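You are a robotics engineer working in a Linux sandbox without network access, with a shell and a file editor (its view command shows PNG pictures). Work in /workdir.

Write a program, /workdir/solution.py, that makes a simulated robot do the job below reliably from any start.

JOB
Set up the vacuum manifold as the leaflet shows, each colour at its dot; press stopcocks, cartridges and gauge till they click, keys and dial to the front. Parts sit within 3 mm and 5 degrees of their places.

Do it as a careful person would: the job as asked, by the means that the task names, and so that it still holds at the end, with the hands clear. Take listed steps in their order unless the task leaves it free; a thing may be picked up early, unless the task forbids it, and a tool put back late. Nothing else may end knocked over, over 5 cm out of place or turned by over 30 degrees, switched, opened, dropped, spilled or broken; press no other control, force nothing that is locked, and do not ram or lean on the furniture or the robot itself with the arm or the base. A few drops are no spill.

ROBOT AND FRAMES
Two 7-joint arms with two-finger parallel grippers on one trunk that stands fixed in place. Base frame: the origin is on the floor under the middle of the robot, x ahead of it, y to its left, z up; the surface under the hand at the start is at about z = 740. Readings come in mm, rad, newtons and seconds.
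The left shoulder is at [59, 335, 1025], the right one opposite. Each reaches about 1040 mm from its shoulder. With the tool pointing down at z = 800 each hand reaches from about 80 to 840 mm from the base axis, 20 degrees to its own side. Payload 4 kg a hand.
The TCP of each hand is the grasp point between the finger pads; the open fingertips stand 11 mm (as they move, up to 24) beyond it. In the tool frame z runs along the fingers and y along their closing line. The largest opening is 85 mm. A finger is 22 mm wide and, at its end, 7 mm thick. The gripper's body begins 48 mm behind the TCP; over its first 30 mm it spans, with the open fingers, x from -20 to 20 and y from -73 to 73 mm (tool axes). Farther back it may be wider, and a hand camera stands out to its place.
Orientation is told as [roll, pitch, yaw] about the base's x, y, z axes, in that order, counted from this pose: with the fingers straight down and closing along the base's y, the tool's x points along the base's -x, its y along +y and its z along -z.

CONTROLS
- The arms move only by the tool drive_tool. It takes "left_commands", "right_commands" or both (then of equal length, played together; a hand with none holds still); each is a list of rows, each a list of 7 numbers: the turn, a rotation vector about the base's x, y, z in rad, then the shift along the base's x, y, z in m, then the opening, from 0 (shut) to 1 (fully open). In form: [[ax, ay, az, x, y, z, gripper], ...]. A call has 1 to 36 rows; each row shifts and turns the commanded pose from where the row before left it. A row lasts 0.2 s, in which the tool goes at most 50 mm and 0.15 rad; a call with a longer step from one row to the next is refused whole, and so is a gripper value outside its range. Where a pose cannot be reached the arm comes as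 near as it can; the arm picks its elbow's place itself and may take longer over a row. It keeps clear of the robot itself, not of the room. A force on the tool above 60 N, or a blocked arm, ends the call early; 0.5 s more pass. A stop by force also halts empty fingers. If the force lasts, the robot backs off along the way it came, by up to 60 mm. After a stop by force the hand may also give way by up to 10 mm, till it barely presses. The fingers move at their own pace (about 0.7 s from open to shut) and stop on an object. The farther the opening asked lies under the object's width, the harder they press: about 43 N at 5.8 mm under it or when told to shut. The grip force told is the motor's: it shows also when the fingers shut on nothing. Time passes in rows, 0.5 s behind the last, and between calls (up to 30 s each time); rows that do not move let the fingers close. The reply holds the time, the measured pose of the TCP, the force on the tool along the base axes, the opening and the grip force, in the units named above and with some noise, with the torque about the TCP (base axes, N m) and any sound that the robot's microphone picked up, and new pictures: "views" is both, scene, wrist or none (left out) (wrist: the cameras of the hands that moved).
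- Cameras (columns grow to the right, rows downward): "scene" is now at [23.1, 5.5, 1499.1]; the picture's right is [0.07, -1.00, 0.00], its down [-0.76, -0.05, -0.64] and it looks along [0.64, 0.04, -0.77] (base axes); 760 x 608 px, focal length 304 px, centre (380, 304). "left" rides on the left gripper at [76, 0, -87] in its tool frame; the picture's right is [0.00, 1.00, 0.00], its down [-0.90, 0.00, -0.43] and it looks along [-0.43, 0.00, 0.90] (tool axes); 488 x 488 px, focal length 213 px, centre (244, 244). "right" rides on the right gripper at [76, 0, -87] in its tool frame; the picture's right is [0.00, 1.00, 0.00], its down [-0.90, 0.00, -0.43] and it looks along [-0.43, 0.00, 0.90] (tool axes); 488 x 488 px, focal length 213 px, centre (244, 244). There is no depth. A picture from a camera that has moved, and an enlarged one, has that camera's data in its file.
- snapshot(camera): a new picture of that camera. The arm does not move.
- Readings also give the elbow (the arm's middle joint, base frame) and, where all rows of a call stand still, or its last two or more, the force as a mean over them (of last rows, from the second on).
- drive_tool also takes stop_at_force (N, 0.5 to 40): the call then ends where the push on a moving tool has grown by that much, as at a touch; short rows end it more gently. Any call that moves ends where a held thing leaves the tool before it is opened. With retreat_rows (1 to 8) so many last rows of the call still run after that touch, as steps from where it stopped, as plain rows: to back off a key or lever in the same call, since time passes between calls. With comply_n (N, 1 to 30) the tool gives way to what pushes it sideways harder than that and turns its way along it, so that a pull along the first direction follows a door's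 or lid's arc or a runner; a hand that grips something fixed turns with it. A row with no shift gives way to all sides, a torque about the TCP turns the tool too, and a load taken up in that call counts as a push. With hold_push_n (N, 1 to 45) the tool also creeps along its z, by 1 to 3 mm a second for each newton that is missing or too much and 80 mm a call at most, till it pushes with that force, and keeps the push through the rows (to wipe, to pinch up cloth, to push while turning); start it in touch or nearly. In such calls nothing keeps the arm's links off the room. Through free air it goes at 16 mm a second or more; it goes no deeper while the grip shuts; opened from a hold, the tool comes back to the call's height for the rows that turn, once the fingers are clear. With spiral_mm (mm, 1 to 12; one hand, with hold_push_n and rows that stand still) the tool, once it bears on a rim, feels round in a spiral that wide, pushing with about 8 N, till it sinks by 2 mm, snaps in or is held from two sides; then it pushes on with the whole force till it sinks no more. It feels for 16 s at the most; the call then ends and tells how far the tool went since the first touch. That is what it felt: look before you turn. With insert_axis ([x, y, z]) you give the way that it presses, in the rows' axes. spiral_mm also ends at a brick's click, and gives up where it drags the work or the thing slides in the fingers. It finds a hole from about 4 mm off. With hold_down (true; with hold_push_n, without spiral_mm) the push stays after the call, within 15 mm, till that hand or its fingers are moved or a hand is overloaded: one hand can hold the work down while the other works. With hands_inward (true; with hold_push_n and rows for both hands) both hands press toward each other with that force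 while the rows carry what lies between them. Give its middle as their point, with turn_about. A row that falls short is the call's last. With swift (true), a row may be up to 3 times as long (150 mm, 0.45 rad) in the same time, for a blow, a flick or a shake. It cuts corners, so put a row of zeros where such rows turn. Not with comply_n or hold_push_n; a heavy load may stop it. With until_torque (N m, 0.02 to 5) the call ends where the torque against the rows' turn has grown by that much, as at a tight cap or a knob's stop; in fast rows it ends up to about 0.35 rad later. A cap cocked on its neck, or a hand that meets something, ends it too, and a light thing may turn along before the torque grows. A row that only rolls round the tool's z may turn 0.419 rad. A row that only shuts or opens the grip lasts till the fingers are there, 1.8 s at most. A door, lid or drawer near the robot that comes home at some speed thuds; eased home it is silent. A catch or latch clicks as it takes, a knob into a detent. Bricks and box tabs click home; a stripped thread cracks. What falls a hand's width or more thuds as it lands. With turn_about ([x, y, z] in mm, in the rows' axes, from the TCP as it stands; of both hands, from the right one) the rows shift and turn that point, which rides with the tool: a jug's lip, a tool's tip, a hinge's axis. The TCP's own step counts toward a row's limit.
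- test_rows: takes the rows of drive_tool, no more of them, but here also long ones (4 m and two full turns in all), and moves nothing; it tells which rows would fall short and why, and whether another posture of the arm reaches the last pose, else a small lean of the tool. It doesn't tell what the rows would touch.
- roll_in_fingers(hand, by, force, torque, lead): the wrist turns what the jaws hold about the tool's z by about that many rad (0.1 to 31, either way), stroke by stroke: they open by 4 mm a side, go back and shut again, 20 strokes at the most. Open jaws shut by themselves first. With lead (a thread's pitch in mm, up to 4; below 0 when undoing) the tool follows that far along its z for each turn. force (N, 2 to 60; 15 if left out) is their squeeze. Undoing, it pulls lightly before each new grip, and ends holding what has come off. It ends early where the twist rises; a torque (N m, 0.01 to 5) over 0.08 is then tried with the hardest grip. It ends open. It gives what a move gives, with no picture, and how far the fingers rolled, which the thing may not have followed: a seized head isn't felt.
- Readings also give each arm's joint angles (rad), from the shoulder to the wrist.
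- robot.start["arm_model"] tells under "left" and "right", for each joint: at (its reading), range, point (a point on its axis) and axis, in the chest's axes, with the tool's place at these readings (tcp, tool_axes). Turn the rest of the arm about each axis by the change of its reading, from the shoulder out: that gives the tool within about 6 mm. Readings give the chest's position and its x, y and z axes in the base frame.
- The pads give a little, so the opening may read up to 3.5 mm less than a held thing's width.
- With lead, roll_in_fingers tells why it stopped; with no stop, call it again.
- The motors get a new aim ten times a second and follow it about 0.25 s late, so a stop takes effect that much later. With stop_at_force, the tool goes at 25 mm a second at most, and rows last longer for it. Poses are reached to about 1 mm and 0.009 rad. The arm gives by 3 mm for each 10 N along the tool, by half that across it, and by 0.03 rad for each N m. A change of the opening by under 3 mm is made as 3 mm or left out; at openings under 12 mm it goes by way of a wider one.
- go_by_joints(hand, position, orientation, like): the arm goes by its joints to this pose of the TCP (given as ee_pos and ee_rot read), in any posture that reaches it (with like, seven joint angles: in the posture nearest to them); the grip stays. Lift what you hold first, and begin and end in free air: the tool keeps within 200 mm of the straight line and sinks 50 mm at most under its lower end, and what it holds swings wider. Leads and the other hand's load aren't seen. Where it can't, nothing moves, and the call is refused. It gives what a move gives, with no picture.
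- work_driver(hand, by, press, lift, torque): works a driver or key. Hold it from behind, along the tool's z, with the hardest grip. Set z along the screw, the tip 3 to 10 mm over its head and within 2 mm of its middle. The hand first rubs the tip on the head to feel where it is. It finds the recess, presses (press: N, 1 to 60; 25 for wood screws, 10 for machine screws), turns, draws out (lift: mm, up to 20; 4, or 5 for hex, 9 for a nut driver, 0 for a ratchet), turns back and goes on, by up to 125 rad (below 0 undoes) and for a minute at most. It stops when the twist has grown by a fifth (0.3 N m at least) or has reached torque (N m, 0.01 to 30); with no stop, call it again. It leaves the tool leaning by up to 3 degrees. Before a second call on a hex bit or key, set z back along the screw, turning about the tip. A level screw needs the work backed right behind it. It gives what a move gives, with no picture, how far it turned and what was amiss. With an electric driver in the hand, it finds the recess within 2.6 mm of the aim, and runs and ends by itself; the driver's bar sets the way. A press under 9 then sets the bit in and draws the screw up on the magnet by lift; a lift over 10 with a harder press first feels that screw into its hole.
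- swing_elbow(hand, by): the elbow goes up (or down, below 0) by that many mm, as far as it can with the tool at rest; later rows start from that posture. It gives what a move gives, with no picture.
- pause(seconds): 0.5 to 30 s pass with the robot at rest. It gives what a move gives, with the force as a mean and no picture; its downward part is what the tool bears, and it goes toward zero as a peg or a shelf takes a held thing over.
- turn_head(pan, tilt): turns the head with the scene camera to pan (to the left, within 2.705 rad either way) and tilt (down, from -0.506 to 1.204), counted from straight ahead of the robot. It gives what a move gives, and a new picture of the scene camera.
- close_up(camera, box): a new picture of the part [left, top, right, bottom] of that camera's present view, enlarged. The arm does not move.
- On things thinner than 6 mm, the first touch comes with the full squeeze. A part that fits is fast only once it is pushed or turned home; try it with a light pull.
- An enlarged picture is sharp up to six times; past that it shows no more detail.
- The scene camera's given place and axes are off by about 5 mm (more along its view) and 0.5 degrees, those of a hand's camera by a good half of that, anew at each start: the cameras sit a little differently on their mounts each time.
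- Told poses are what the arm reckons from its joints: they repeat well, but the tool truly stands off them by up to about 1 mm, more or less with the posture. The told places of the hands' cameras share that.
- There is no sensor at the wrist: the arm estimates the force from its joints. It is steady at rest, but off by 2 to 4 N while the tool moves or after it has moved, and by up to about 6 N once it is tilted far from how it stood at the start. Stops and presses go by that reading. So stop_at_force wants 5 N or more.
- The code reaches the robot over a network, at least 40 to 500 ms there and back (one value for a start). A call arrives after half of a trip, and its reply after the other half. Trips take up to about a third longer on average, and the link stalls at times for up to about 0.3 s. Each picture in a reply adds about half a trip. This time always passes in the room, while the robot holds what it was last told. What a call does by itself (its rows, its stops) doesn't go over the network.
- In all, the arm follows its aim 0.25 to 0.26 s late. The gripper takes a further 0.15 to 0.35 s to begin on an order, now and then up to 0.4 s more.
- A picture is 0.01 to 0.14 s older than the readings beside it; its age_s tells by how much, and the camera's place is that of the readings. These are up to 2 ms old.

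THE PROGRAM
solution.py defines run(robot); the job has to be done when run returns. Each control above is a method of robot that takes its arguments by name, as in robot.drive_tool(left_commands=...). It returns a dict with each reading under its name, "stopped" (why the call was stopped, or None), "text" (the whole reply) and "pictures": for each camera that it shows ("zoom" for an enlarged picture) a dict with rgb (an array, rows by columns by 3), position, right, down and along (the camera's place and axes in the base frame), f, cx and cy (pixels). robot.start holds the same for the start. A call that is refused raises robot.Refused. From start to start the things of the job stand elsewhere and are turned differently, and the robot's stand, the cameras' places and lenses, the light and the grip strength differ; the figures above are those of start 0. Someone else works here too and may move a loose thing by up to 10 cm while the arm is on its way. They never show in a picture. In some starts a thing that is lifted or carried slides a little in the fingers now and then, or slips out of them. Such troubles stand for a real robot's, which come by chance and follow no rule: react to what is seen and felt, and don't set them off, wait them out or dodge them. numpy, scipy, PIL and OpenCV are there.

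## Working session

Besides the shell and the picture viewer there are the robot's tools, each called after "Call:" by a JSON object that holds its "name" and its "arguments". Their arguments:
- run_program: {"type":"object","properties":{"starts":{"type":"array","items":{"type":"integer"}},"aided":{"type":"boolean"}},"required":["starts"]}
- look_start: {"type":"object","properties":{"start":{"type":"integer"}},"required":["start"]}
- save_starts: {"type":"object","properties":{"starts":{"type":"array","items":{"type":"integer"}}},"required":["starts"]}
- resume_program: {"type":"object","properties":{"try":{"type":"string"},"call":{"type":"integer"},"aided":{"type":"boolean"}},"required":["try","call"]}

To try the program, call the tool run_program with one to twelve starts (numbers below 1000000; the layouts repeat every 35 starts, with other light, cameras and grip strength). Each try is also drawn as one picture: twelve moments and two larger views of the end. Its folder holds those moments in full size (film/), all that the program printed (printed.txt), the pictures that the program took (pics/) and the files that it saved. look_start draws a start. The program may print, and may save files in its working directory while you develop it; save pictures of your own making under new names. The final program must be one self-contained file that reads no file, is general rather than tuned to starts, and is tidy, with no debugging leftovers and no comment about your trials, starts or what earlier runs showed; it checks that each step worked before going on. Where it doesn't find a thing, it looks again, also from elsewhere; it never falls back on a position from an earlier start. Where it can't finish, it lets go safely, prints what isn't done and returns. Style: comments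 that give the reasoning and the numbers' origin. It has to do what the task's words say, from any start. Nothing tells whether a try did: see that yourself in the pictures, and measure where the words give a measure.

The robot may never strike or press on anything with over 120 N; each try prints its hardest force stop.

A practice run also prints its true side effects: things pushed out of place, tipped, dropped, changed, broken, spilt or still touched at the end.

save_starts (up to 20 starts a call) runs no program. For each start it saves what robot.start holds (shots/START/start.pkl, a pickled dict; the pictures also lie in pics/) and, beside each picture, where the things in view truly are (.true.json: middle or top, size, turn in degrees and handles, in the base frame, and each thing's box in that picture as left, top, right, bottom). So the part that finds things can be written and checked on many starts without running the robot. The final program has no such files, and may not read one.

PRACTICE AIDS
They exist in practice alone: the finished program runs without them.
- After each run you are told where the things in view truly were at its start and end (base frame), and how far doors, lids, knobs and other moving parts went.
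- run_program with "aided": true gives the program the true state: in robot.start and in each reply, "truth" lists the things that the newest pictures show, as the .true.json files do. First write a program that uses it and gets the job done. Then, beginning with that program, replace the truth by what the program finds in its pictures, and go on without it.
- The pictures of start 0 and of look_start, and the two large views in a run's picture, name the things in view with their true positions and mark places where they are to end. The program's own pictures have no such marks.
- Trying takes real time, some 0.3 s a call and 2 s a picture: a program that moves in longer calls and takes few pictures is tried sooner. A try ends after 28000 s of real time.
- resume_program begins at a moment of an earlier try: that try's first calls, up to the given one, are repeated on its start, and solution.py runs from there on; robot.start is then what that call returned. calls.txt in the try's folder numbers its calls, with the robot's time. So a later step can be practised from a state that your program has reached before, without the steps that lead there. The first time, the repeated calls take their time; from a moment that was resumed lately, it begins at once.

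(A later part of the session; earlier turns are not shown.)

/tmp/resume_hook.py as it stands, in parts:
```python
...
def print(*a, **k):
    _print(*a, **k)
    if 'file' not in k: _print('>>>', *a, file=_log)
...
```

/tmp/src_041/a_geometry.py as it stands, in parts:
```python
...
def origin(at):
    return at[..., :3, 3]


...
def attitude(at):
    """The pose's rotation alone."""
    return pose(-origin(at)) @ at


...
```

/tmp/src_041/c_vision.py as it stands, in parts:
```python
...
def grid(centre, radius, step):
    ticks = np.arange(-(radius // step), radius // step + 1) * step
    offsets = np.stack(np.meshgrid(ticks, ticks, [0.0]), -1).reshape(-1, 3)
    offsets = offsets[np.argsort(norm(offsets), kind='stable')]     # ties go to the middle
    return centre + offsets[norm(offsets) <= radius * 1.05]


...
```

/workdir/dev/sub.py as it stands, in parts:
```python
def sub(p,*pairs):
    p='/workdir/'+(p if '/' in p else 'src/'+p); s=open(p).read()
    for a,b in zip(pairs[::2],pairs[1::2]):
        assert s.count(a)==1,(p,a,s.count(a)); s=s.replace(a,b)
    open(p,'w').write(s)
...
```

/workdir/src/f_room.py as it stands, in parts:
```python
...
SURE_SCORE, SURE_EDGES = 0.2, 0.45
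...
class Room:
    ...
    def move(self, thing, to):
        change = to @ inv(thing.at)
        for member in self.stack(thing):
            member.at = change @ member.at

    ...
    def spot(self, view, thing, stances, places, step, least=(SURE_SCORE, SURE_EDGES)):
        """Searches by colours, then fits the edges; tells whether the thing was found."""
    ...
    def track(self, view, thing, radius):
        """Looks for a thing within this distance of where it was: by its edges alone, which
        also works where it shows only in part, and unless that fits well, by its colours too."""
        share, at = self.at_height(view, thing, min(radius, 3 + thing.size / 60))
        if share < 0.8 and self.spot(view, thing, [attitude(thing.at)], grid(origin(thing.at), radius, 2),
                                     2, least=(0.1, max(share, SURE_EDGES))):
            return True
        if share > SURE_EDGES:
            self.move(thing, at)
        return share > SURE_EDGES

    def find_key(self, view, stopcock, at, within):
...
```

View /tmp/m.png

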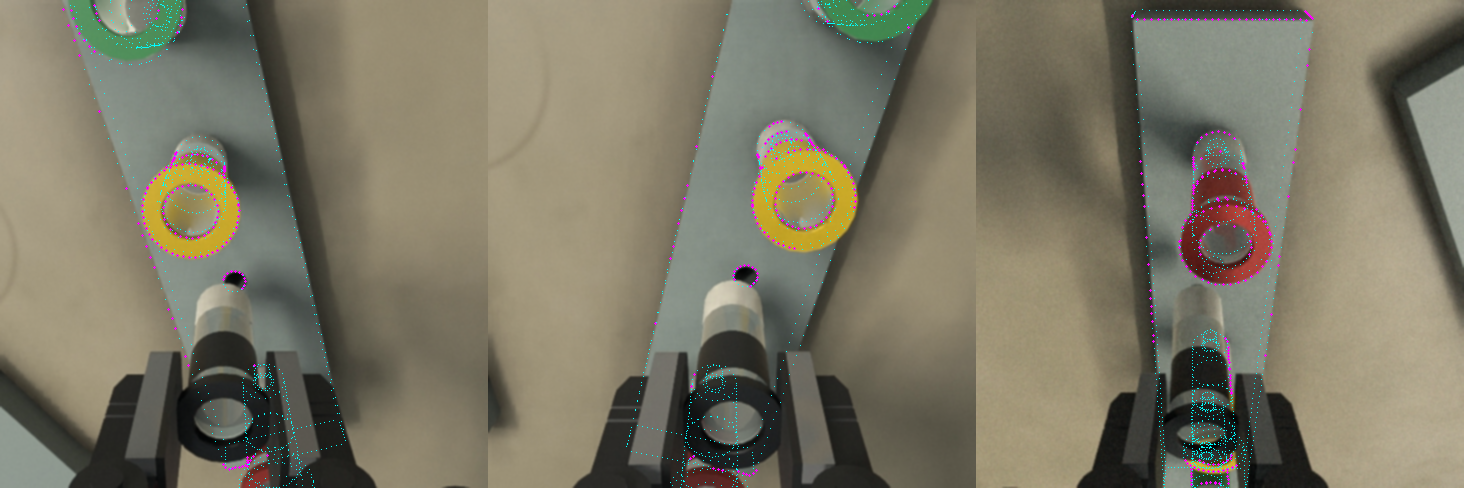

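```bash
cd /workdir; python3 - <<'E'
exec(open('/workdir/dev/sub.py').read())
sub('f_room.py',"""        if share < 0.8 and self.spot(view, thing, [attitude(thing.at)], grid(origin(thing.at), radius, 2),
                                     2, least=(0.1, max(share, SURE_EDGES))):
            return True
        if share > SURE_EDGES:
            self.move(thing, at)
        return share > SURE_EDGES
""","""        least = 0.33 if thing in self.racks else SURE_EDGES     # a rack's shadow takes one side's edges
        if share < 0.8 and self.spot(view, thing, [attitude(thing.at)], grid(origin(thing.at), radius, 2),
                                     2, least=(0.1, max(share, least))):
            return True
        if share > least:
            self.move(thing, at)
        return share > least
""")
p='/workdir/src/a_geometry.py'; s=open(p).read()
open(p,'w').write('''"""Sets up the vacuum manifold: vials, chamber, plate, stopcocks, gauge and cartridges.

Every thing is modelled by boxes and cylinders. The head's camera finds the things by their
colours, and a hand's camera measures each by its edges just before it is taken or something is
put into it. A part's height in the fingers is felt on the rim of its seat, and its click is
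listened for. Each part is measured again in its place; whatever goes wrong on the way raises
Trouble, and the part is tried anew from wherever that has left it.
"""
'''+s)
E
awk 'length>110 {print FILENAME": "FNR": "length}' src/*.py; python3 -m pyflakes --version 2>/dev/null; cat > /tmp/unused.py <<'E'
import ast,re,glob
s=''.join(open(f).read() for f in sorted(glob.glob('/workdir/src/*.py')))
t=ast.parse(s); names=set()
for n in ast.walk(t):
    if isinstance(n,(ast.FunctionDef,ast.ClassDef)): names.add(n.name)
    if isinstance(n,ast.Name) and isinstance(n.ctx,ast.Store): names.add(n.id)
    if isinstance(n,ast.Attribute) and isinstance(n.ctx,ast.Store): names.add(n.attr)
    if isinstance(n,ast.alias): names.add(n.asname or n.name)
    if isinstance(n,ast.arg): names.add(n.arg)
print([n for n in names if len(re.findall(r'\b%s\b'%n,s))<2])
for f in ast.walk(t):
    if isinstance(f,ast.FunctionDef):
        st={n.id for n in ast.walk(f) if isinstance(n,ast.Name) and isinstance(n.ctx,ast.Store)}|{a.arg for a in f.args.args}
        ld={n.id for n in ast.walk(f) if isinstance(n,ast.Name) and isinstance(n.ctx,ast.Load)}
        if st-ld-{'_','self'}: print(f.name,st-ld-{'_','self'})
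E
python3 /tmp/unused.py
```

```text
src/e_hand.py: 172: 113
src/f_room.py: 247: 112
src/g_job.py: 379: 113
['__call__', 'run', '__add__', '__getitem__']
```

```bash
cd /workdir && cat dev/build.sh && wc -l src/*.py && awk 'length>110 {print FILENAME":"FNR": "$0}' src/*.py
```

```text
#!/bin/bash
# usage: build.sh [extra files appended]
cd /workdir; cat src/*.py "$@" > solution.py; python3 -m py_compile solution.py && wc -l solution.py; rm -rf __pycache__
   229 src/a_geometry.py
   204 src/b_models.py
   317 src/c_vision.py
   251 src/d_plan.py
   234 src/e_hand.py
   419 src/f_room.py
   515 src/g_job.py
  2169 total
src/e_hand.py:172:         aim = origin(self.at) if self.drive(self.rows(pose([0 * Z, *way, way[-1] * Z]))) else start + way[-1] * Z
src/f_room.py:247:         areas = np.array([worth[key.moved(at @ spin(turn)).cast(eye, rays)[0] < depth].sum() for turn in turns])
src/g_job.py:379:                     for hand in room.hands), key=lambda plan: plan.cost + plan.hand.resting + plan.hand.handicap)
```

```bash
cd /workdir && cat src/g_job.py
```

```text
# ----------------------------------------------------------------------- job

ATTEMPTS = 14       # for each part


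def goals_of(seats):
    """One seat's ways round, or the poses of many seats."""
    return seats[0].poses if len(seats) == 1 else np.array([seat.at for seat in seats])


class Job:
    def __init__(self, robot):
        self.link = Link(robot)
        self.room = room = Room(self.link)
        # The leaflet's steps 2 to 7. Step 1 only shows the base, which stays where it stands.
        self.steps = [
            {t: Seat(room.base, pose((STATION[t.colour], 0, 21)), turns=24) for t in room.vials},
            {room.chamber: Seat(room.base, pose((0, 0, 14)), turns=2)},
            {room.plate: Seat(room.chamber, pose((0, 0, 65)))},
            {t: Seat(room.plate, pose((STATION[t.colour], 0, 19)), clicks=True) for t in room.stopcocks},
            {room.gauge: Seat(room.plate, pose((GAUGE_STATION, 0, 19.5)), clicks=True)},
            {t: Seat(host, pose((0, 0, 25)), turns=24, clicks=True)
             for t, host in zip(room.cartridges, room.stopcocks)}]
        self.clicked, self.done = set(), set()

    def prepare(self):
        room = self.room
        for hand in room.hands:
            hand.unwind()       # the last joint starts near one end of its range
        for hand in room.hands:
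            hand.cross(hand.rows(between(hand.shoulder, hand.at, hand.rest)), room.table[0, 1])
        self.link('turn_head', pan=0.14, tilt=0.9)      # to the middle of the work area
        if not any(room.calibrate() for _ in range(3)):
            raise Trouble('the cameras do not agree on where the base is')
        room.survey()

    # ---- choosing

    def choose(self, thing, seats, penalty=0, anew=False, start=None):
        """The best plan to take a part to one of these seats: from where it is, or as it is held;
        or else `anew` from a stopover, which is at `start` if that is known."""
        room, hand = self.room, None if anew else self.room.holder(thing)
        if hand:
            options = Options(inv(hand.hold)[None], [hand.style], np.zeros(1))
        else:
            start = start if anew else thing.at
            options = grasps(thing, np.eye(4) if start is None else start)
        if seats[0].clicks:
            options = for_pushing(options)
        goals = goals_of(seats)
        options = options._replace(costs=options.costs + room.whim(len(options.costs)) * (not hand))
        penalty = penalty + room.whim(len(goals)) * (len(goals) > 1)
        return min((best_plan(hand, room.heights(hand, [thing]), start, goals, options, penalty)
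                    for hand in ([hand] if hand else room.hands)),
                   key=lambda plan: plan.cost + plan.hand.handicap)

    def table_seats(self, thing, stances):
        """Free places on the table, well away from its edges."""
        room = self.room
        spots = grid(origin(room.base.at), 400, 50)
        spots = spots[in_area(spots, room.table, 120 + thing.size / 2)]
        poses = (pose(spots)[:, None] @ stances).reshape(-1, 4, 4)
        free = room.heights(without=[thing]).lift(carry(poses, thing.shape.skin(15)), 25) < 1
        return [Seat(None, at) for at in poses[free]]

    def stands(self, thing):
        """Places to stand a part up and take it anew: its rack's free slots, or else the table."""
        if not thing.home:
            return self.table_seats(thing, spin(circle(1 if thing.kind in ROUND else 8)))
        slots = [t.home for t in self.room.things if t.kind == thing.kind
                 and (t is thing or t.host is not t.home.host)]
        return [Seat(slot.host, slot.local @ spin(a)) for slot in slots for a in circle(12)]

    def beds(self, thing):
        """Places to lay a fallen part down, the same side up."""
        flat = inv(level_frame(thing.kind, thing.at))
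        flat = raised(flat, -thing.shape.moved(flat).corners()[..., 2].min())
        return self.table_seats(thing, spin(circle(12)) @ flat)

    def as_held(self, thing):
        """Places to lower a part onto the table, tilted as it is."""
        stance = raised(attitude(thing.at), thing.at[2, 3] - thing.placed.corners()[..., 2].min())
        return self.table_seats(thing, spin(circle(8)) @ stance)

    def relay(self, thing, stops, seats, best):
        """(plan, stopover) on the way to one of these seats, if that beats `best`."""
        if len(stops) < 2 or not seats:
            return best
        starts = goals_of(stops)[:, None]
        options = grasps(thing, stops[0].at)
        tools, _, costs = for_pushing(options) if seats[0].clicks else options
        onward = np.min([(costs + strain(hand.shoulder, starts @ tools)
                          + strain(hand.shoulder, goals_of(seats)[:, None] @ tools).min(0)).min(1)
                         for hand in self.room.hands], 0)
        for _ in range(8):
            plan = self.choose(thing, stops, onward + 3)
            if plan.cost >= best[0].cost:
                break
            # The second leg's cost was a guess that left crowding out.
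            stop = stops[plan.goal]
            extra = self.choose(thing, seats, anew=True, start=stop.at).cost - onward[plan.goal]
            if plan.cost + extra < best[0].cost:
                best = plan._replace(cost=plan.cost + extra), stop
            if extra < 4:
                break
            onward[norm(origin(starts[:, 0]) - origin(stop.at)) < 1] += extra
        return best

    def plan(self, thing, seat, doubt=0):
        """A plan and the seat that it leads to: the part's own, or else a stopover.
        `doubt` adds to the cost of going straight there."""
        direct = self.choose(thing, [seat])
        best = direct._replace(cost=direct.cost + doubt), seat
        if best[0].cost > 9:
            best = self.relay(thing, self.stands(thing), [seat], best)
        if np.isinf(best[0].cost) and thing.fallen:
            best = self.relay(thing, self.beds(thing), self.stands(thing), best)
        return best

    def sequence(self, step):
        """The order in which the parts of a step get least in each other's way."""
        def effort(thing):
            cost = self.choose(thing, [step[thing]]).cost
            return cost if cost < 9 else min(cost, 7 + self.choose(thing, [step[thing]], anew=True).cost, 50)

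        @lru_cache
        def best(todo):
            options = []
            for thing in todo:
                cost, before, thing.at = effort(thing), thing.at, step[thing].at
                later, order = best(tuple(t for t in todo if t is not thing))
                thing.at = before
                options.append((cost + later, [thing] + order))
            return min(options, key=lambda option: option[0], default=(0, []))

        return best(tuple(step))[1]

    # ---- taking

    def pick(self, thing, seat):
        """Takes the part up, in a way that suits this seat. Tells whether there is such a way."""
        room = self.room
        plan, _ = self.plan(thing, seat)
        if np.isfinite(plan.cost):
            self.glance(plan.hand, thing, thing.at @ plan.grasp, plan.grip.widths[1])
            plan, _ = self.plan(thing, seat)
        if np.isinf(plan.cost):
            return False
        hand, heights, (shut, open_) = plan.hand, room.heights(plan.hand), plan.grip.widths
        tool = thing.at @ plan.grasp
        above = heights.lift(carry(tool, np.vstack(hand_skin(shut, open_))), 8) + 12
        room.travel(hand, raised(tool, above), open_)
        # A last look, from where the arm's own error is nearly that of the grasp.
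        view = room.view(hand, around(thing))
        if view.shows(thing) and not room.track(view, thing, 6):
            raise Trouble(f'the {thing.name} is not where it was')
        tool = thing.at @ plan.grasp
        hand.settle(raised(tool, above))
        if hand.shift((origin(tool) - origin(hand.at)) * Z, 5, stop_at_force=10):
            if hand.at[2, 3] > tool[2, 3] + 2:
                hand.shift(above * Z)
                thing.root.found = False
                raise Trouble(f'the fingers met something over the {thing.name}')
            tool[2, 3] = hand.at[2, 3] + 1      # it was what the part rests on
        hand.settle(tool, tries=2)
        hand.grip(0)
        if abs(hand.width - shut + 0.3) > 2.5:
            width = hand.width
            hand.grip(max(width + 5, open_))
            hand.shift(above * Z, 20)
            thing.found = False
            raise Trouble(f'the fingers shut to {width} mm, which is not the {thing.name}')
        # The fingers have centred the part and squared it; its height is still that of its seat.
        hold = inv(hand.at) @ thing.at
        rolls = hand.rolls and not thing.fallen
        squared = spin(rotvec(hand.at @ inv(thing.at @ plan.grasp))[2] * (not rolls), thing.at[2, :3])
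        thing.at = hand.at @ pose(-origin(hold @ plan.grasp)[1] * Y) @ hold @ squared
        view = room.view(hand, around(thing))
        if view.shows(thing):
            share, at = room.at_height(view, thing, 3, [X, Y], [rad(4 if rolls else 0.1) * Z])
            thing.at = at if share > SURE_EDGES else thing.at
        hand.take(thing, plan.grip)
        hand.shift((ENTRY[thing.kind] + 5) * Z, 6)
        return True

    def shove(self, thing):
        """Pushes a fallen part 25 mm along with the shut fingers, to where it has more room."""
        room, skin, options = self.room, thing.placed.skin(3), []
        # That is low on a part that lies, and topples one that stands on its head.
        centre = thing.middle + (np.ptp(skin[:, 2]) / 4 - 7.5) * Z
        tips = pinches(0, circle(12), rad([0, -25, 25]), 0)
        for hand in room.hands:
            heights, beside = room.heights(hand, [thing]), room.heights(hand)
            for way, gap in itertools.product(spin(circle(24))[:, :3, 0], (13, 18)):
                start = pose(centre - (((centre - skin) @ way).max() + gap) * way)
                tight = sum(3 * (heights.lift(skin + 25 * way, margin) > 2) for margin in Heights.MARGINS)
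                costs = tight + strain(hand.shoulder, start @ tips)
                if in_area(centre + 40 * way, room.table, 60) or way @ (origin(room.base.at) - centre) > 0:
                    options += [(cost, hand, heights, beside, start @ tip, (gap + 15) * way)
                                for cost, tip in zip(costs, tips)]
        best = np.inf, None, None, None
        for cost, hand, heights, beside, tool, push in sorted(options, key=lambda option: option[0]):
            if cost < best[0] and np.isfinite(beside.crowding(tool, (0, 0))):
                cost += max(heights.crowding(pose(share * push) @ tool, (0, 0)) for share in (0, 0.5, 1))
                best = min(best, (cost, hand, tool, push), key=lambda option: option[0])
        _, hand, tool, push = best
        if not hand:
            raise Trouble(f'there is no way to get at the {thing.name}')
        room.travel(hand, raised(tool, room.clear_height(hand, room.heights(hand), tool, 0)), 0)
        if not hand.shift((origin(tool) - origin(hand.at)) * Z, 5, stop_at_force=10):
            hand.shift(push, 3, stop_at_force=8)
        thing.found = False

    def glance(self, hand, thing, tool, opening=None):
        """Measures a thing, and checks on all else in view, with the hand already turned as it
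        is in `tool`. If the thing is not there, it looks once more from elsewhere."""
        room = self.room
        _, tool = room.viewpoint(hand, thing, attitude(tool)[None])
        for tool in (tool, None):
            if tool is None:
                room.look_at(thing, hand)
            else:
                room.travel(hand, tool, opening)
            view = room.view(hand)
            room.review(view)
            if room.missing():
                break
            if room.track(view, thing, 12):
                if thing.kind == 'stopcock':
                    thing.at = room.find_key(room.view(hand, around(thing)), thing, thing.at, np.pi)
                return
        else:
            if thing.host in room.racks and room.track(view, thing.host, 5):
                thing.host = None       # the rack is still there, so the part has left it
            thing.root.found = False
        raise Trouble('moved: ' + ', '.join(thing.name for thing in room.missing()))

    # ---- putting

    def sight(self, hand, seat):
        """Measures the seat from over it, where the camera's error is that which it had in
        measuring the part. Gives the view, if it showed the seat."""
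        room, thing = self.room, hand.load
        # A rack has few edges, so it takes a wider view.
        mark = Thing('seat', rod(70 if seat.host in room.racks else 30, (0, 1), 'any'),
                     at=raised(seat.at, ENTRY[thing.kind]))
        view = room.view(hand, around(thing, mark))
        if not seat.frame or thing is room.plate or room.track(view, seat.frame, 5):
            return view
        self.glance(hand, seat.frame, hand.at)

    def approach(self, hand, seat, aside):
        """Brings the part over its seat, `aside` mm toward the seat's back."""
        room, thing = self.room, hand.load
        for _ in range(3):
            plan = self.choose(thing, [seat])
            if np.isinf(plan.cost):
                raise Trouble(f'the {thing.name} does not go to its place held like this')
            tool = pose(aside * seat.at[:3, 1]) @ seat.poses[plan.goal] @ plan.grasp
            if seat.frame and thing is room.plate:      # from above, it hides its seat
                self.glance(hand, seat.frame, tool)
            before = seat.at
            room.travel(hand, raised(tool, room.clear_height(hand, room.heights(hand), tool)))
            if self.sight(hand, seat) and norm(origin(seat.at) - origin(before)) < 8:
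                return
        raise Trouble(f'the place of the {thing.name} keeps moving')

    def on_rim(self, hand, seat, aside=0):
        """The tool's pose when the part just touches its seat's mouth."""
        thing = hand.load
        offset = ENTRY[thing.kind] * Z * bool(seat.host) + aside * seat.at[:3, 1]
        return pose(offset) @ seat.nearest(thing.at) @ inv(hand.hold)

    def feel(self, hand, seat, aside):
        """Sets the part on the rim beside its seat's mouth. That tells how far it has slid down
        in the fingers, which the camera sees poorly. Tells whether the rim was there."""
        tool = self.on_rim(hand, seat, aside)
        hand.settle(raised(tool, hand.at[2, 3] - tool[2, 3]), tries=2)
        hand.sink(tool[2, 3])
        slide = hand.at[2, 3] - tool[2, 3]
        met = -3 < slide < 15
        if met:
            # Nothing slides up by itself; a lower touch is the mouth's taper.
            hand.hold = inv(hand.at) @ raised(hand.at @ hand.hold, -max(slide, -1))
        return met

    def follow(self, hand, view):
        """Measures the part in the hand, whose height has been felt. It may also have slid
        sideways along the pads, swung about their closing line or rolled; each is believed only
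        where it fits clearly better. Tells whether the part sits about as was thought."""
        thing, closing = hand.load, hand.at[:3, 1]
        if not view.shows(thing):
            return True
        trials = [self.room.at_height(view, thing, reach, [slide * np.cross(closing, Z), 0.3 * closing],
                                      [rad(swing) * closing, rad(2 * hand.rolls) * Z])
                  for slide, swing, reach in ((0.5, 0.3, 2), (4, 0.3, 6), (4, 5, 7))]
        before, best = thing.at, max(share for share, _ in trials)
        if best > 0.55:
            thing.at = next(at for share, at in trials if share > best - 0.1)
        if thing.kind == 'stopcock':
            # Once it has clicked it can't be turned. The pads let the key roll by 25 degrees.
            thing.at = self.room.find_key(view, thing, thing.at, rad(32))
        change, hand.hold = inv(before) @ thing.at, inv(hand.at) @ thing.at
        return norm(origin(change)) < 3 and tilt(change) < rad(2) and abs(heading(change)) < rad(4)

    def line_up(self, hand, seat):
        """Brings the part to just over its seat's mouth, with its place in the hand made sure."""
        # 5.5 mm aside, a tip is 4 mm from both the mouth and the outside of the narrowest rim.
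        for aside in (5.5, -5.5, 5.5):
            self.approach(hand, seat, aside)
            clicks, met = self.link.clicks, self.feel(hand, seat, aside)
            if self.link.clicks > clicks:
                return      # it was off by as much, and has gone in
            hand.shift(max(self.on_rim(hand, seat)[2, 3] - hand.at[2, 3] + 4, 4) * Z, 4)
            view = self.sight(hand, seat)
            if view and self.follow(hand, view) and met:
                return
        raise Trouble(f'the {hand.load.name} does not meet the rim of its place')

    def enter(self, hand, seat):
        """Lowers the part into its seat, and feels round where it catches on the rim."""
        thing, firm, clicks = hand.load, hand.style.firm, self.link.clicks
        tool, entry = self.on_rim(hand, seat), ENTRY[thing.kind]
        rim = tool[2, 3]
        # A tight tip sticks up to 2 mm short of where its catch begins; too deep, it is outside.
        depth, slack = (entry - PUSH_FITS[thing.kind], 2.2) if seat.clicks else (entry + 0.5, 2.5)

        def inside():
            return self.link.clicks > clicks or abs(rim - hand.at[2, 3] - depth) < slack

        # In a weak grip the part would swing if its tip were dragged over the rim, so it is set
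        # down at one spot after another.
        for offset in grid(3 * Z, 3.3, 1.5):
            hand.settle(pose(offset) @ tool)
            free = hand.force
            hand.sink(rim - entry)
            if firm or hand.at[2, 3] < rim - 0.5:
                break
            hand.shift(3 * Z)
        if not inside():
            hand.wiggle(1.5 if firm else 2.5)
        if firm and not inside():
            hand.shift((0, 0, 0), hold_push_n=10, spiral_mm=4, insert_axis=[0, 0, -1])
            hand.unload(free)
            hand.sink(rim - entry)
        if not inside():
            # A wedged tip would lift the plate, so it is shaken free while that is still in its seat.
            hand.wiggle(2, rise=4)
            hand.shift((entry + 2) * Z, 4)
            raise Trouble(f'the {thing.name} does not go in')
        if seat.clicks and self.link.clicks == clicks:
            # The pads slip at about 30 N, and a part in a weak grip tips over much sooner.
            hand.press(free, 26 if firm else 12, rim - entry - 3, origin(hand.at))

    def place(self, hand, seat):
        """Puts the part in, pressed as hard as the grip allows, and lets go."""
        thing, clicks = hand.load, self.link.clicks
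        if not seat.host:
            self.approach(hand, seat, 0)
            hand.sink(self.on_rim(hand, seat)[2, 3])
        else:
            self.line_up(hand, seat)
            if self.link.clicks == clicks:
                self.enter(hand, seat)
        if seat.clicks and self.link.clicks > clicks:
            self.clicked.add(thing)
        hand.load, thing.host, thing.at = None, seat.host, seat.nearest(thing.at)
        if thing.kind == 'chamber' and seat.host:
            thing.at = seat.at      # it is the same both ways round; the plate's seat is not
        hand.grip(hand.style.widths[1])
        hand.shift(max(self.room.clear_height(hand, self.room.heights(hand), hand.at), 10) * Z, 12)

    def push_home(self, thing, seat, at):
        """Draws the top of a part that stands at this pose over its seat with the fingertips, and
        presses till it clicks. A push fit has enough play to lean by 7 degrees even after that."""
        room, lean = self.room, carry(at, thing.height * Z) - carry(seat.at, thing.height * Z)
        plan = min((best_plan(hand, room.heights(hand, [thing]), None, seat.at[None], pokes(thing))
                    for hand in room.hands), key=lambda plan: plan.cost + plan.hand.resting + plan.hand.handicap)
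        if np.isinf(plan.cost):
            raise Trouble(f'there is no way to press on the {thing.name}')
        hand = plan.hand
        room.travel(hand, raised(seat.at @ plan.grasp, 20), plan.grip.widths[0])
        if not room.track(room.view(hand, around(thing, margin=40)), seat.frame, 5):
            raise Trouble(f'the {seat.frame.name} is not where it was')
        tool = seat.at @ plan.grasp
        hand.settle(pose(lean + 8 * Z) @ tool)
        free, clicks = hand.force, self.link.clicks
        hand.sink(tool[2, 3] + lean[2])
        if self.link.clicks == clicks:      # push fits take 45 N at the most
            hand.press(free, 15 if thing in self.clicked else 50, tool[2, 3] - 4, origin(tool))
        hand.shift(20 * Z, 10)
        if self.link.clicks > clicks:
            self.clicked.add(thing)

    # ---- checking

    def check(self, thing, seat):
        """Measures how the part sits, if need be from a second side. Gives its error as a share
        of the job's 3 mm and 5 degrees, and its pose; the error is infinite if it doesn't show."""
        room, best = self.room, (np.inf, None)
        for twists in ((-60, 0, 60), (-100, 100)):
            hand = room.look_at(thing, twists=twists)
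            view = room.view(hand, around(thing))
            if not room.track(view, seat.frame, 5):
                self.glance(hand, seat.frame, hand.at)
                continue
            share, at = room.in_seat(view, thing, fast=thing in self.clicked or not seat.clicks)
            if share > SURE_EDGES:
                if thing.kind == 'stopcock':
                    at = room.find_key(view, thing, at, rad(32))
                miss = inv(seat.nearest(at)) @ at
                angle = tilt(miss) if thing.kind in ROUND else norm(rotvec(miss))
                # The height shows poorly through glass; it has been felt, or told by the click.
                error = max(norm(origin(miss) * (1, 1, 0.4)) / 3, angle / rad(5))
                if error < best[0]:
                    best = error, at
            if best[0] < 1:
                break
        return best

    def secure(self, thing, seat):
        """Makes sure that a part which has been put in sits right and fast. One that doesn't is
        left marked as loose, to be put in anew, unless it has clicked and can't be moved."""
        error, at = self.check(thing, seat)
        for _ in range(3):
            if at is None or not seat.clicks:
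                break
            miss = inv(seat.at) @ at
            facing = thing.kind in ROUND or abs(heading(miss)) < rad(4)
            if not (tilt(miss) > rad(2.5) if thing in self.clicked else facing):
                break
            self.push_home(thing, seat, at)
            error, at = self.check(thing, seat)
        if thing in self.clicked or (error < 1 and not seat.clicks):
            return error < 1
        thing.host, thing.found, thing.at = None, at is not None, thing.at if at is None else at
        raise Trouble(f'the {thing.name} does not sit right')

    # ---- the whole

    def install(self, thing, seat, may_wait=False):
        """Gets a part into its place, starting from wherever each mishap leaves it."""
        room, misses = self.room, 0
        room.troubles.clear()
        for hand in room.hands:
            hand.handicap = 0
        for _ in range(ATTEMPTS):
            with carrying_on(room.troubles):
                if room.missing():
                    room.survey()
                if thing.host is not seat.host and not room.holder(thing):
                    misses = 0
                    if not self.pick(thing, seat):
                        if may_wait:
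                            return
                        if thing.host or not thing.small:
                            break
                        self.shove(thing)
                if room.holder(thing):
                    # After two misses the part is stood in its rack and taken anew, to get a better
                    # hold; if it won't go in there either, it is put on the table.
                    misses += 1
                    if misses > 4:
                        self.set_down(room.holder(thing), self.as_held(thing))
                    else:
                        plan, bound = self.plan(thing, seat, doubt=50 * (misses > 2))
                        self.place(plan.hand, bound)
                if thing.host is seat.host:
                    if self.secure(thing, seat):
                        self.done.add(thing)
                    return
        raise Trouble(f'gave up on the {thing.name}')

    def work(self):
        self.prepare()
        for step in self.steps:
            # A part that can't be got at waits till the others of its step are out of its way.
            for thing in self.sequence(step):
                self.install(thing, step[thing], may_wait=True)
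            for thing, seat in step.items():
                if thing.host is not seat.host:
                    self.install(thing, seat)
        # The plate only lies on the chamber, and all the pressing was done on it.
        plate = self.room.plate
        if self.check(plate, self.steps[2][plate])[0] > 1:
            self.done.discard(plate)

    def set_down(self, hand, seats):
        """Puts what the hand holds in the best of these places. It may topple there."""
        thing = hand.load
        plan = self.choose(thing, seats) if seats else None
        if not plan or np.isinf(plan.cost):
            raise Trouble(f'there is no place for the {thing.name}')
        self.place(hand, seats[plan.goal if len(seats) > 1 else 0])
        thing.found = False

    def wind_up(self):
        """Frees the hands and clears them away, and tells what isn't done."""
        for hand, places in itertools.product(self.room.hands, (self.stands, self.as_held)):
            if hand.load:
                with carrying_on():
                    self.set_down(hand, places(hand.load))
        for hand in self.room.hands:
            with carrying_on():
                self.room.travel(hand, hand.rest)
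        left = [thing.name for step in self.steps for thing in step if thing not in self.done]
        print('not done: ' + ', '.join(left) if left else 'the manifold is set up')


def run(robot):
    job = Job(robot)
    with carrying_on():
        job.work()
    job.wind_up()
```

```bash
cd /workdir && cat src/e_hand.py
```

```text
# --------------------------------------------------------------------- hands

class Trouble(Exception):
    """A step did not work. The room's model is left so that it can be tried again."""


@contextmanager
def carrying_on(record=None):
    """Tells of a trouble, notes it if there is a record, and goes on after the block."""
    try:
        yield
    except Trouble as trouble:
        print(trouble)
        if record is not None:
            record.append(str(trouble))


class Link:
    """Calls the robot, and keeps its latest readings and the clicks that it has heard."""

    def __init__(self, robot):
        self.robot, self.readings, self.clicks = robot, dict(robot.start), 0

    def __call__(self, control, **arguments):
        try:
            reply = getattr(self.robot, control)(**arguments)
        except self.robot.Refused as refusal:
            raise Trouble(f'{control} was refused: {refusal}') from refusal
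        self.readings.update(reply)
        self.clicks += any(line.startswith('heard') and ('snap' in line or 'click' in line)
                           for line in reply['text'].splitlines())
        return reply


class Hand:
    FULL_WIDTH = 85
    GIVE = 0.7          # mm that the arm yields for each newton, as measured pressing down

    def __init__(self, link, side):
        self.link, self.side = link, side
        self.sign = 1 if side == 'left' else -1
        self.shoulder = np.array([59, 335 * self.sign, 1025])
        self.camera, self.bias, self.pictures = Camera(shift=3, turn=0.35), np.zeros(3), 0
        self.lens = View(link.readings['pictures'][side], self.camera, None)
        self.eye = inv(self.at) @ self.lens.told
        self.opening = self.FULL_WIDTH
        self.handicap = 0       # a cost on its use, which grows each time that it fails to get somewhere
        # The thing held, its pose in the tool's frame, and the kind of grip.
        self.load = self.hold = self.style = None
        # Out of the other hand's way, out of the head's view, and short of the side wall.
        spot, yaw = ((380, 560, 1000), 215) if side == 'left' else ((420, -330, 1000), 180)
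        self.rest = pose(spot, rad(yaw) * Z) @ DOWN

    def reading(self, name):
        return np.array(self.link.readings[f'{self.side}_{name}'], float)

    @property
    def at(self):
        turn = Rotation.from_euler('xyz', self.reading('ee_rot')).as_rotvec()
        return pose(self.reading('ee_pos') + self.bias, turn) @ DOWN

    @property
    def width(self):
        return float(self.reading('grip_width'))

    @property
    def force(self):
        return self.reading('contact_force')

    @property
    def rolls(self):
        """Whether the fingers hold a stopcock's or port's round stem, which they don't square."""
        return self.width < 14.5

    @property
    def resting(self):
        return norm(origin(self.at) - origin(self.rest)) < 20

    @property
    def flipped(self):
        """Whether the wrist has gone over to its mirrored posture, which the planning doesn't know."""
        roll, bend = self.reading('joint angles')[4:6]
        return bend < 0 or abs(roll) > 2

    @property
    def shape(self):
        return fingers_shape(self.width) + wrist_shape(self.width)

    def rows(self, poses, step=45):
        """Rows that lead through these poses, by at most `step` mm and 0.14 rad a row."""
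        rows = []
        for a, b in zip(poses, poses[1:]):
            turn, shift = rotvec(b @ inv(a)), origin(b) - origin(a)
            count = int(max(norm(shift) / step, norm(turn) / 0.14)) + 1
            rows += [[*(turn / count), *(shift / count / 1000), self.opening / self.FULL_WIDTH]] * count
        return rows

    def drive(self, rows, **options):
        """Plays the rows; tells why they were cut short, if they were."""
        stopped = None
        while rows and not stopped:
            commands = {f'{self.side}_commands': np.array(rows[:36]).tolist()}
            stopped = self.link('drive_tool', views='none', **commands, **options)['stopped']
            rows = rows[36:]
        if self.load:
            self.load.at = self.at @ self.hold
            if self.width < self.style.widths[0] / 3 or 'left the tool' in (stopped or ''):
                self.lose()
        return stopped

    def lose(self):
        """Gives up a load that has slipped. The fingers may have caught it again by an edge; that
        hold won't last, so it is then set down on the spot."""
        thing, self.load = self.load, None
        thing.found = False
        self.grip(0)
        if self.width > 0.5:
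            height = self.at[2, 3]
            self.shift(min(TABLE_Z + 25 - height, 0) * Z, 5, stop_at_force=8)
            self.grip(self.width + 12)
            self.shift((height - self.at[2, 3]) * Z, 10)
        raise Trouble(f'the {thing.name} slipped out of the fingers')

    def fail(self, why):
        self.handicap += 3
        raise Trouble(f'the {self.side} hand {why}')

    def take(self, thing, grip):
        self.load, self.hold, self.style = thing, inv(self.at) @ thing.at, grip
        thing.host = None

    def shift(self, by, step=45, **options):
        return self.drive(self.rows([np.eye(4), pose(by)], step), **options)

    def settle(self, goal, tries=3):
        """Closes in on a pose nearby. The motors' aims come in steps of 1 mm and 0.5 degrees,
        so half of that is as near as it is sure to get."""
        for _ in range(tries):
            miss = origin(goal) - origin(self.at)
            if max(*abs(miss[:2]), abs(miss[2]) / 2) < 0.55 and norm(rotvec(goal @ inv(self.at))) < 0.01:
                return
            if self.drive(self.rows([self.at, goal], 20)):
                self.fail('was stopped')
        if norm(origin(goal) - origin(self.at)) > 2.5:
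            self.fail('does not get there')

    def grip(self, opening):
        self.opening = min(opening, self.FULL_WIDTH)
        self.shift((0, 0, 0))

    def sink(self, height):
        """Goes down till it bears with 8 N on something that is expected at about this height.
        The stop makes the arm give way, so that it is left with no load, sideways or down."""
        way = pose(np.outer([self.at[2, 3], min(self.at[2, 3], height + 10), height - 12], Z))
        if not self.drive(self.rows(way[:2], 5) + self.rows(way[1:], 2), stop_at_force=8):
            self.shift((self.at[2, 3] - height + 12) * Z, 8)

    def unload(self, free):
        """Backs off till the push is gone; `free` is the force read before the touch."""
        for _ in range(4):
            push = (self.force - free)[2]
            if push < 3:
                return
            self.shift(0.9 * self.GIVE * push * Z, 8)

    def wiggle(self, radius, rise=-12):
        """Goes twice round a small circle, lifted or else bearing down with 9 N, and eases off."""
        turn = np.arange(17) * np.pi / 4
        way = np.c_[radius * np.cos(turn), radius * np.sin(turn), rise * np.minimum(turn / np.pi, 1)]
        start = origin(self.at)
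        aim = origin(self.at) if self.drive(self.rows(pose([0 * Z, *way, way[-1] * Z]))) else start + way[-1] * Z
        self.shift((origin(self.at) - aim) * Z, 8)

    def press(self, free, most, lowest, over):
        """Pushes down by about 4 N at a time till something clicks, the push is at its most,
        or the hand is under the height `lowest`; then backs off. Past the first 5 N, which give
        the fingertips a hold, it pushes harder only when it is `over` that point."""
        clicks, aim = self.link.clicks, origin(self.at)
        for _ in range(25):
            push, at = self.force - free, origin(self.at)
            if self.link.clicks > clicks or push[2] > most or at[2] < lowest:
                break
            # The arm swerves under load, which shows as a side force or as a drift; both are
            # steered against, to keep the push straight.
            miss = (over - at)[:2]
            step = np.append(0.15 * push[:2] + 0.6 * miss * (push[2] > 5 or norm(miss) < 2),
                             -3 * (push[2] < 5 or norm(miss) < 2))
            aim = origin(self.at) if self.shift(step, 3) else aim + step
        self.shift(origin(self.at) - aim, 8)
        self.unload(free)

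    def unwind(self):
        """Brings the wrist's joints to the middle of their ranges, high over the table."""
        self.shift(max(1000 - self.at[2, 3], 0) * Z)
        bearing = np.arctan2(*(origin(self.at) - self.shoulder)[1::-1])
        spot = self.shoulder + spin(bearing)[:3, :3] @ (480, 0, -25)
        self.link('go_by_joints', hand=self.side, position=spot.tolist(),
                  orientation=[0, 0, float(wrapped(bearing + np.pi))],
                  like=[float(-self.sign * bearing), 0.5, 0, 1.5, 0, 1.2, 0])

    def cross(self, rows, edge):
        """Plays the rows of a long move with the elbow kept up, which the planning counts on, and
        off the wall past the table's right `edge`. Tells why they were cut short, if they were."""
        stopped = None
        while rows and not stopped:
            # The elbow goes sideways by up to 300 mm for each rad that a leaning hand turns, and
            # follows the hand by 0.6 of its way. The arm is about 70 mm thick there.
            steps = np.array(rows)
            drift = np.cumsum(300 * norm(steps[:, :3]) + 600 * np.maximum(-steps[:, 4], 0))
            count = 1 + np.searchsorted(drift, max(self.reading('elbow')[1] - edge - 70, 40))
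            stopped, rows = self.drive(rows[:count]), rows[count:]
            way, elbow = unit(wrist_of(self.at) - self.shoulder), self.reading('elbow') - self.shoulder
            aside = unit(elbow - way * (elbow @ way)) @ unit(np.cross(way, Z))
            if not -0.35 < aside < (0.35 if self.reading('elbow')[1] > edge + 130 else 0.07):
                self.link('swing_elbow', hand=self.side, by=150)
        return stopped

    def picture(self, points=None):
        """The whole view, or the square that holds these points, enlarged up to three times."""
        if points is None:
            picture = self.link('snapshot', camera=self.side)['pictures'][self.side]
        else:
            self.lens.told = self.at @ self.eye
            q, full = self.lens.pixel(points), self.lens.size.min()
            side = int(np.clip(np.ptp(q, axis=0).max(), full / 3, full))
            corner = np.clip((q.min(0) + q.max(0) - side) / 2, 0, full - side).astype(int)
            frame = [*corner.tolist(), *(corner + side).tolist()]
            picture = self.link('close_up', camera=self.side, box=frame)['pictures']['zoom']
        # The tool's told place is steadily a millimetre or so off its camera's. That would count
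        # twice where a part is turned round on its way, so the mean of it is added to the readings.
        self.pictures += 1
        self.bias += (picture['position'] - carry(self.at, LENS)) / self.pictures
        return picture
```

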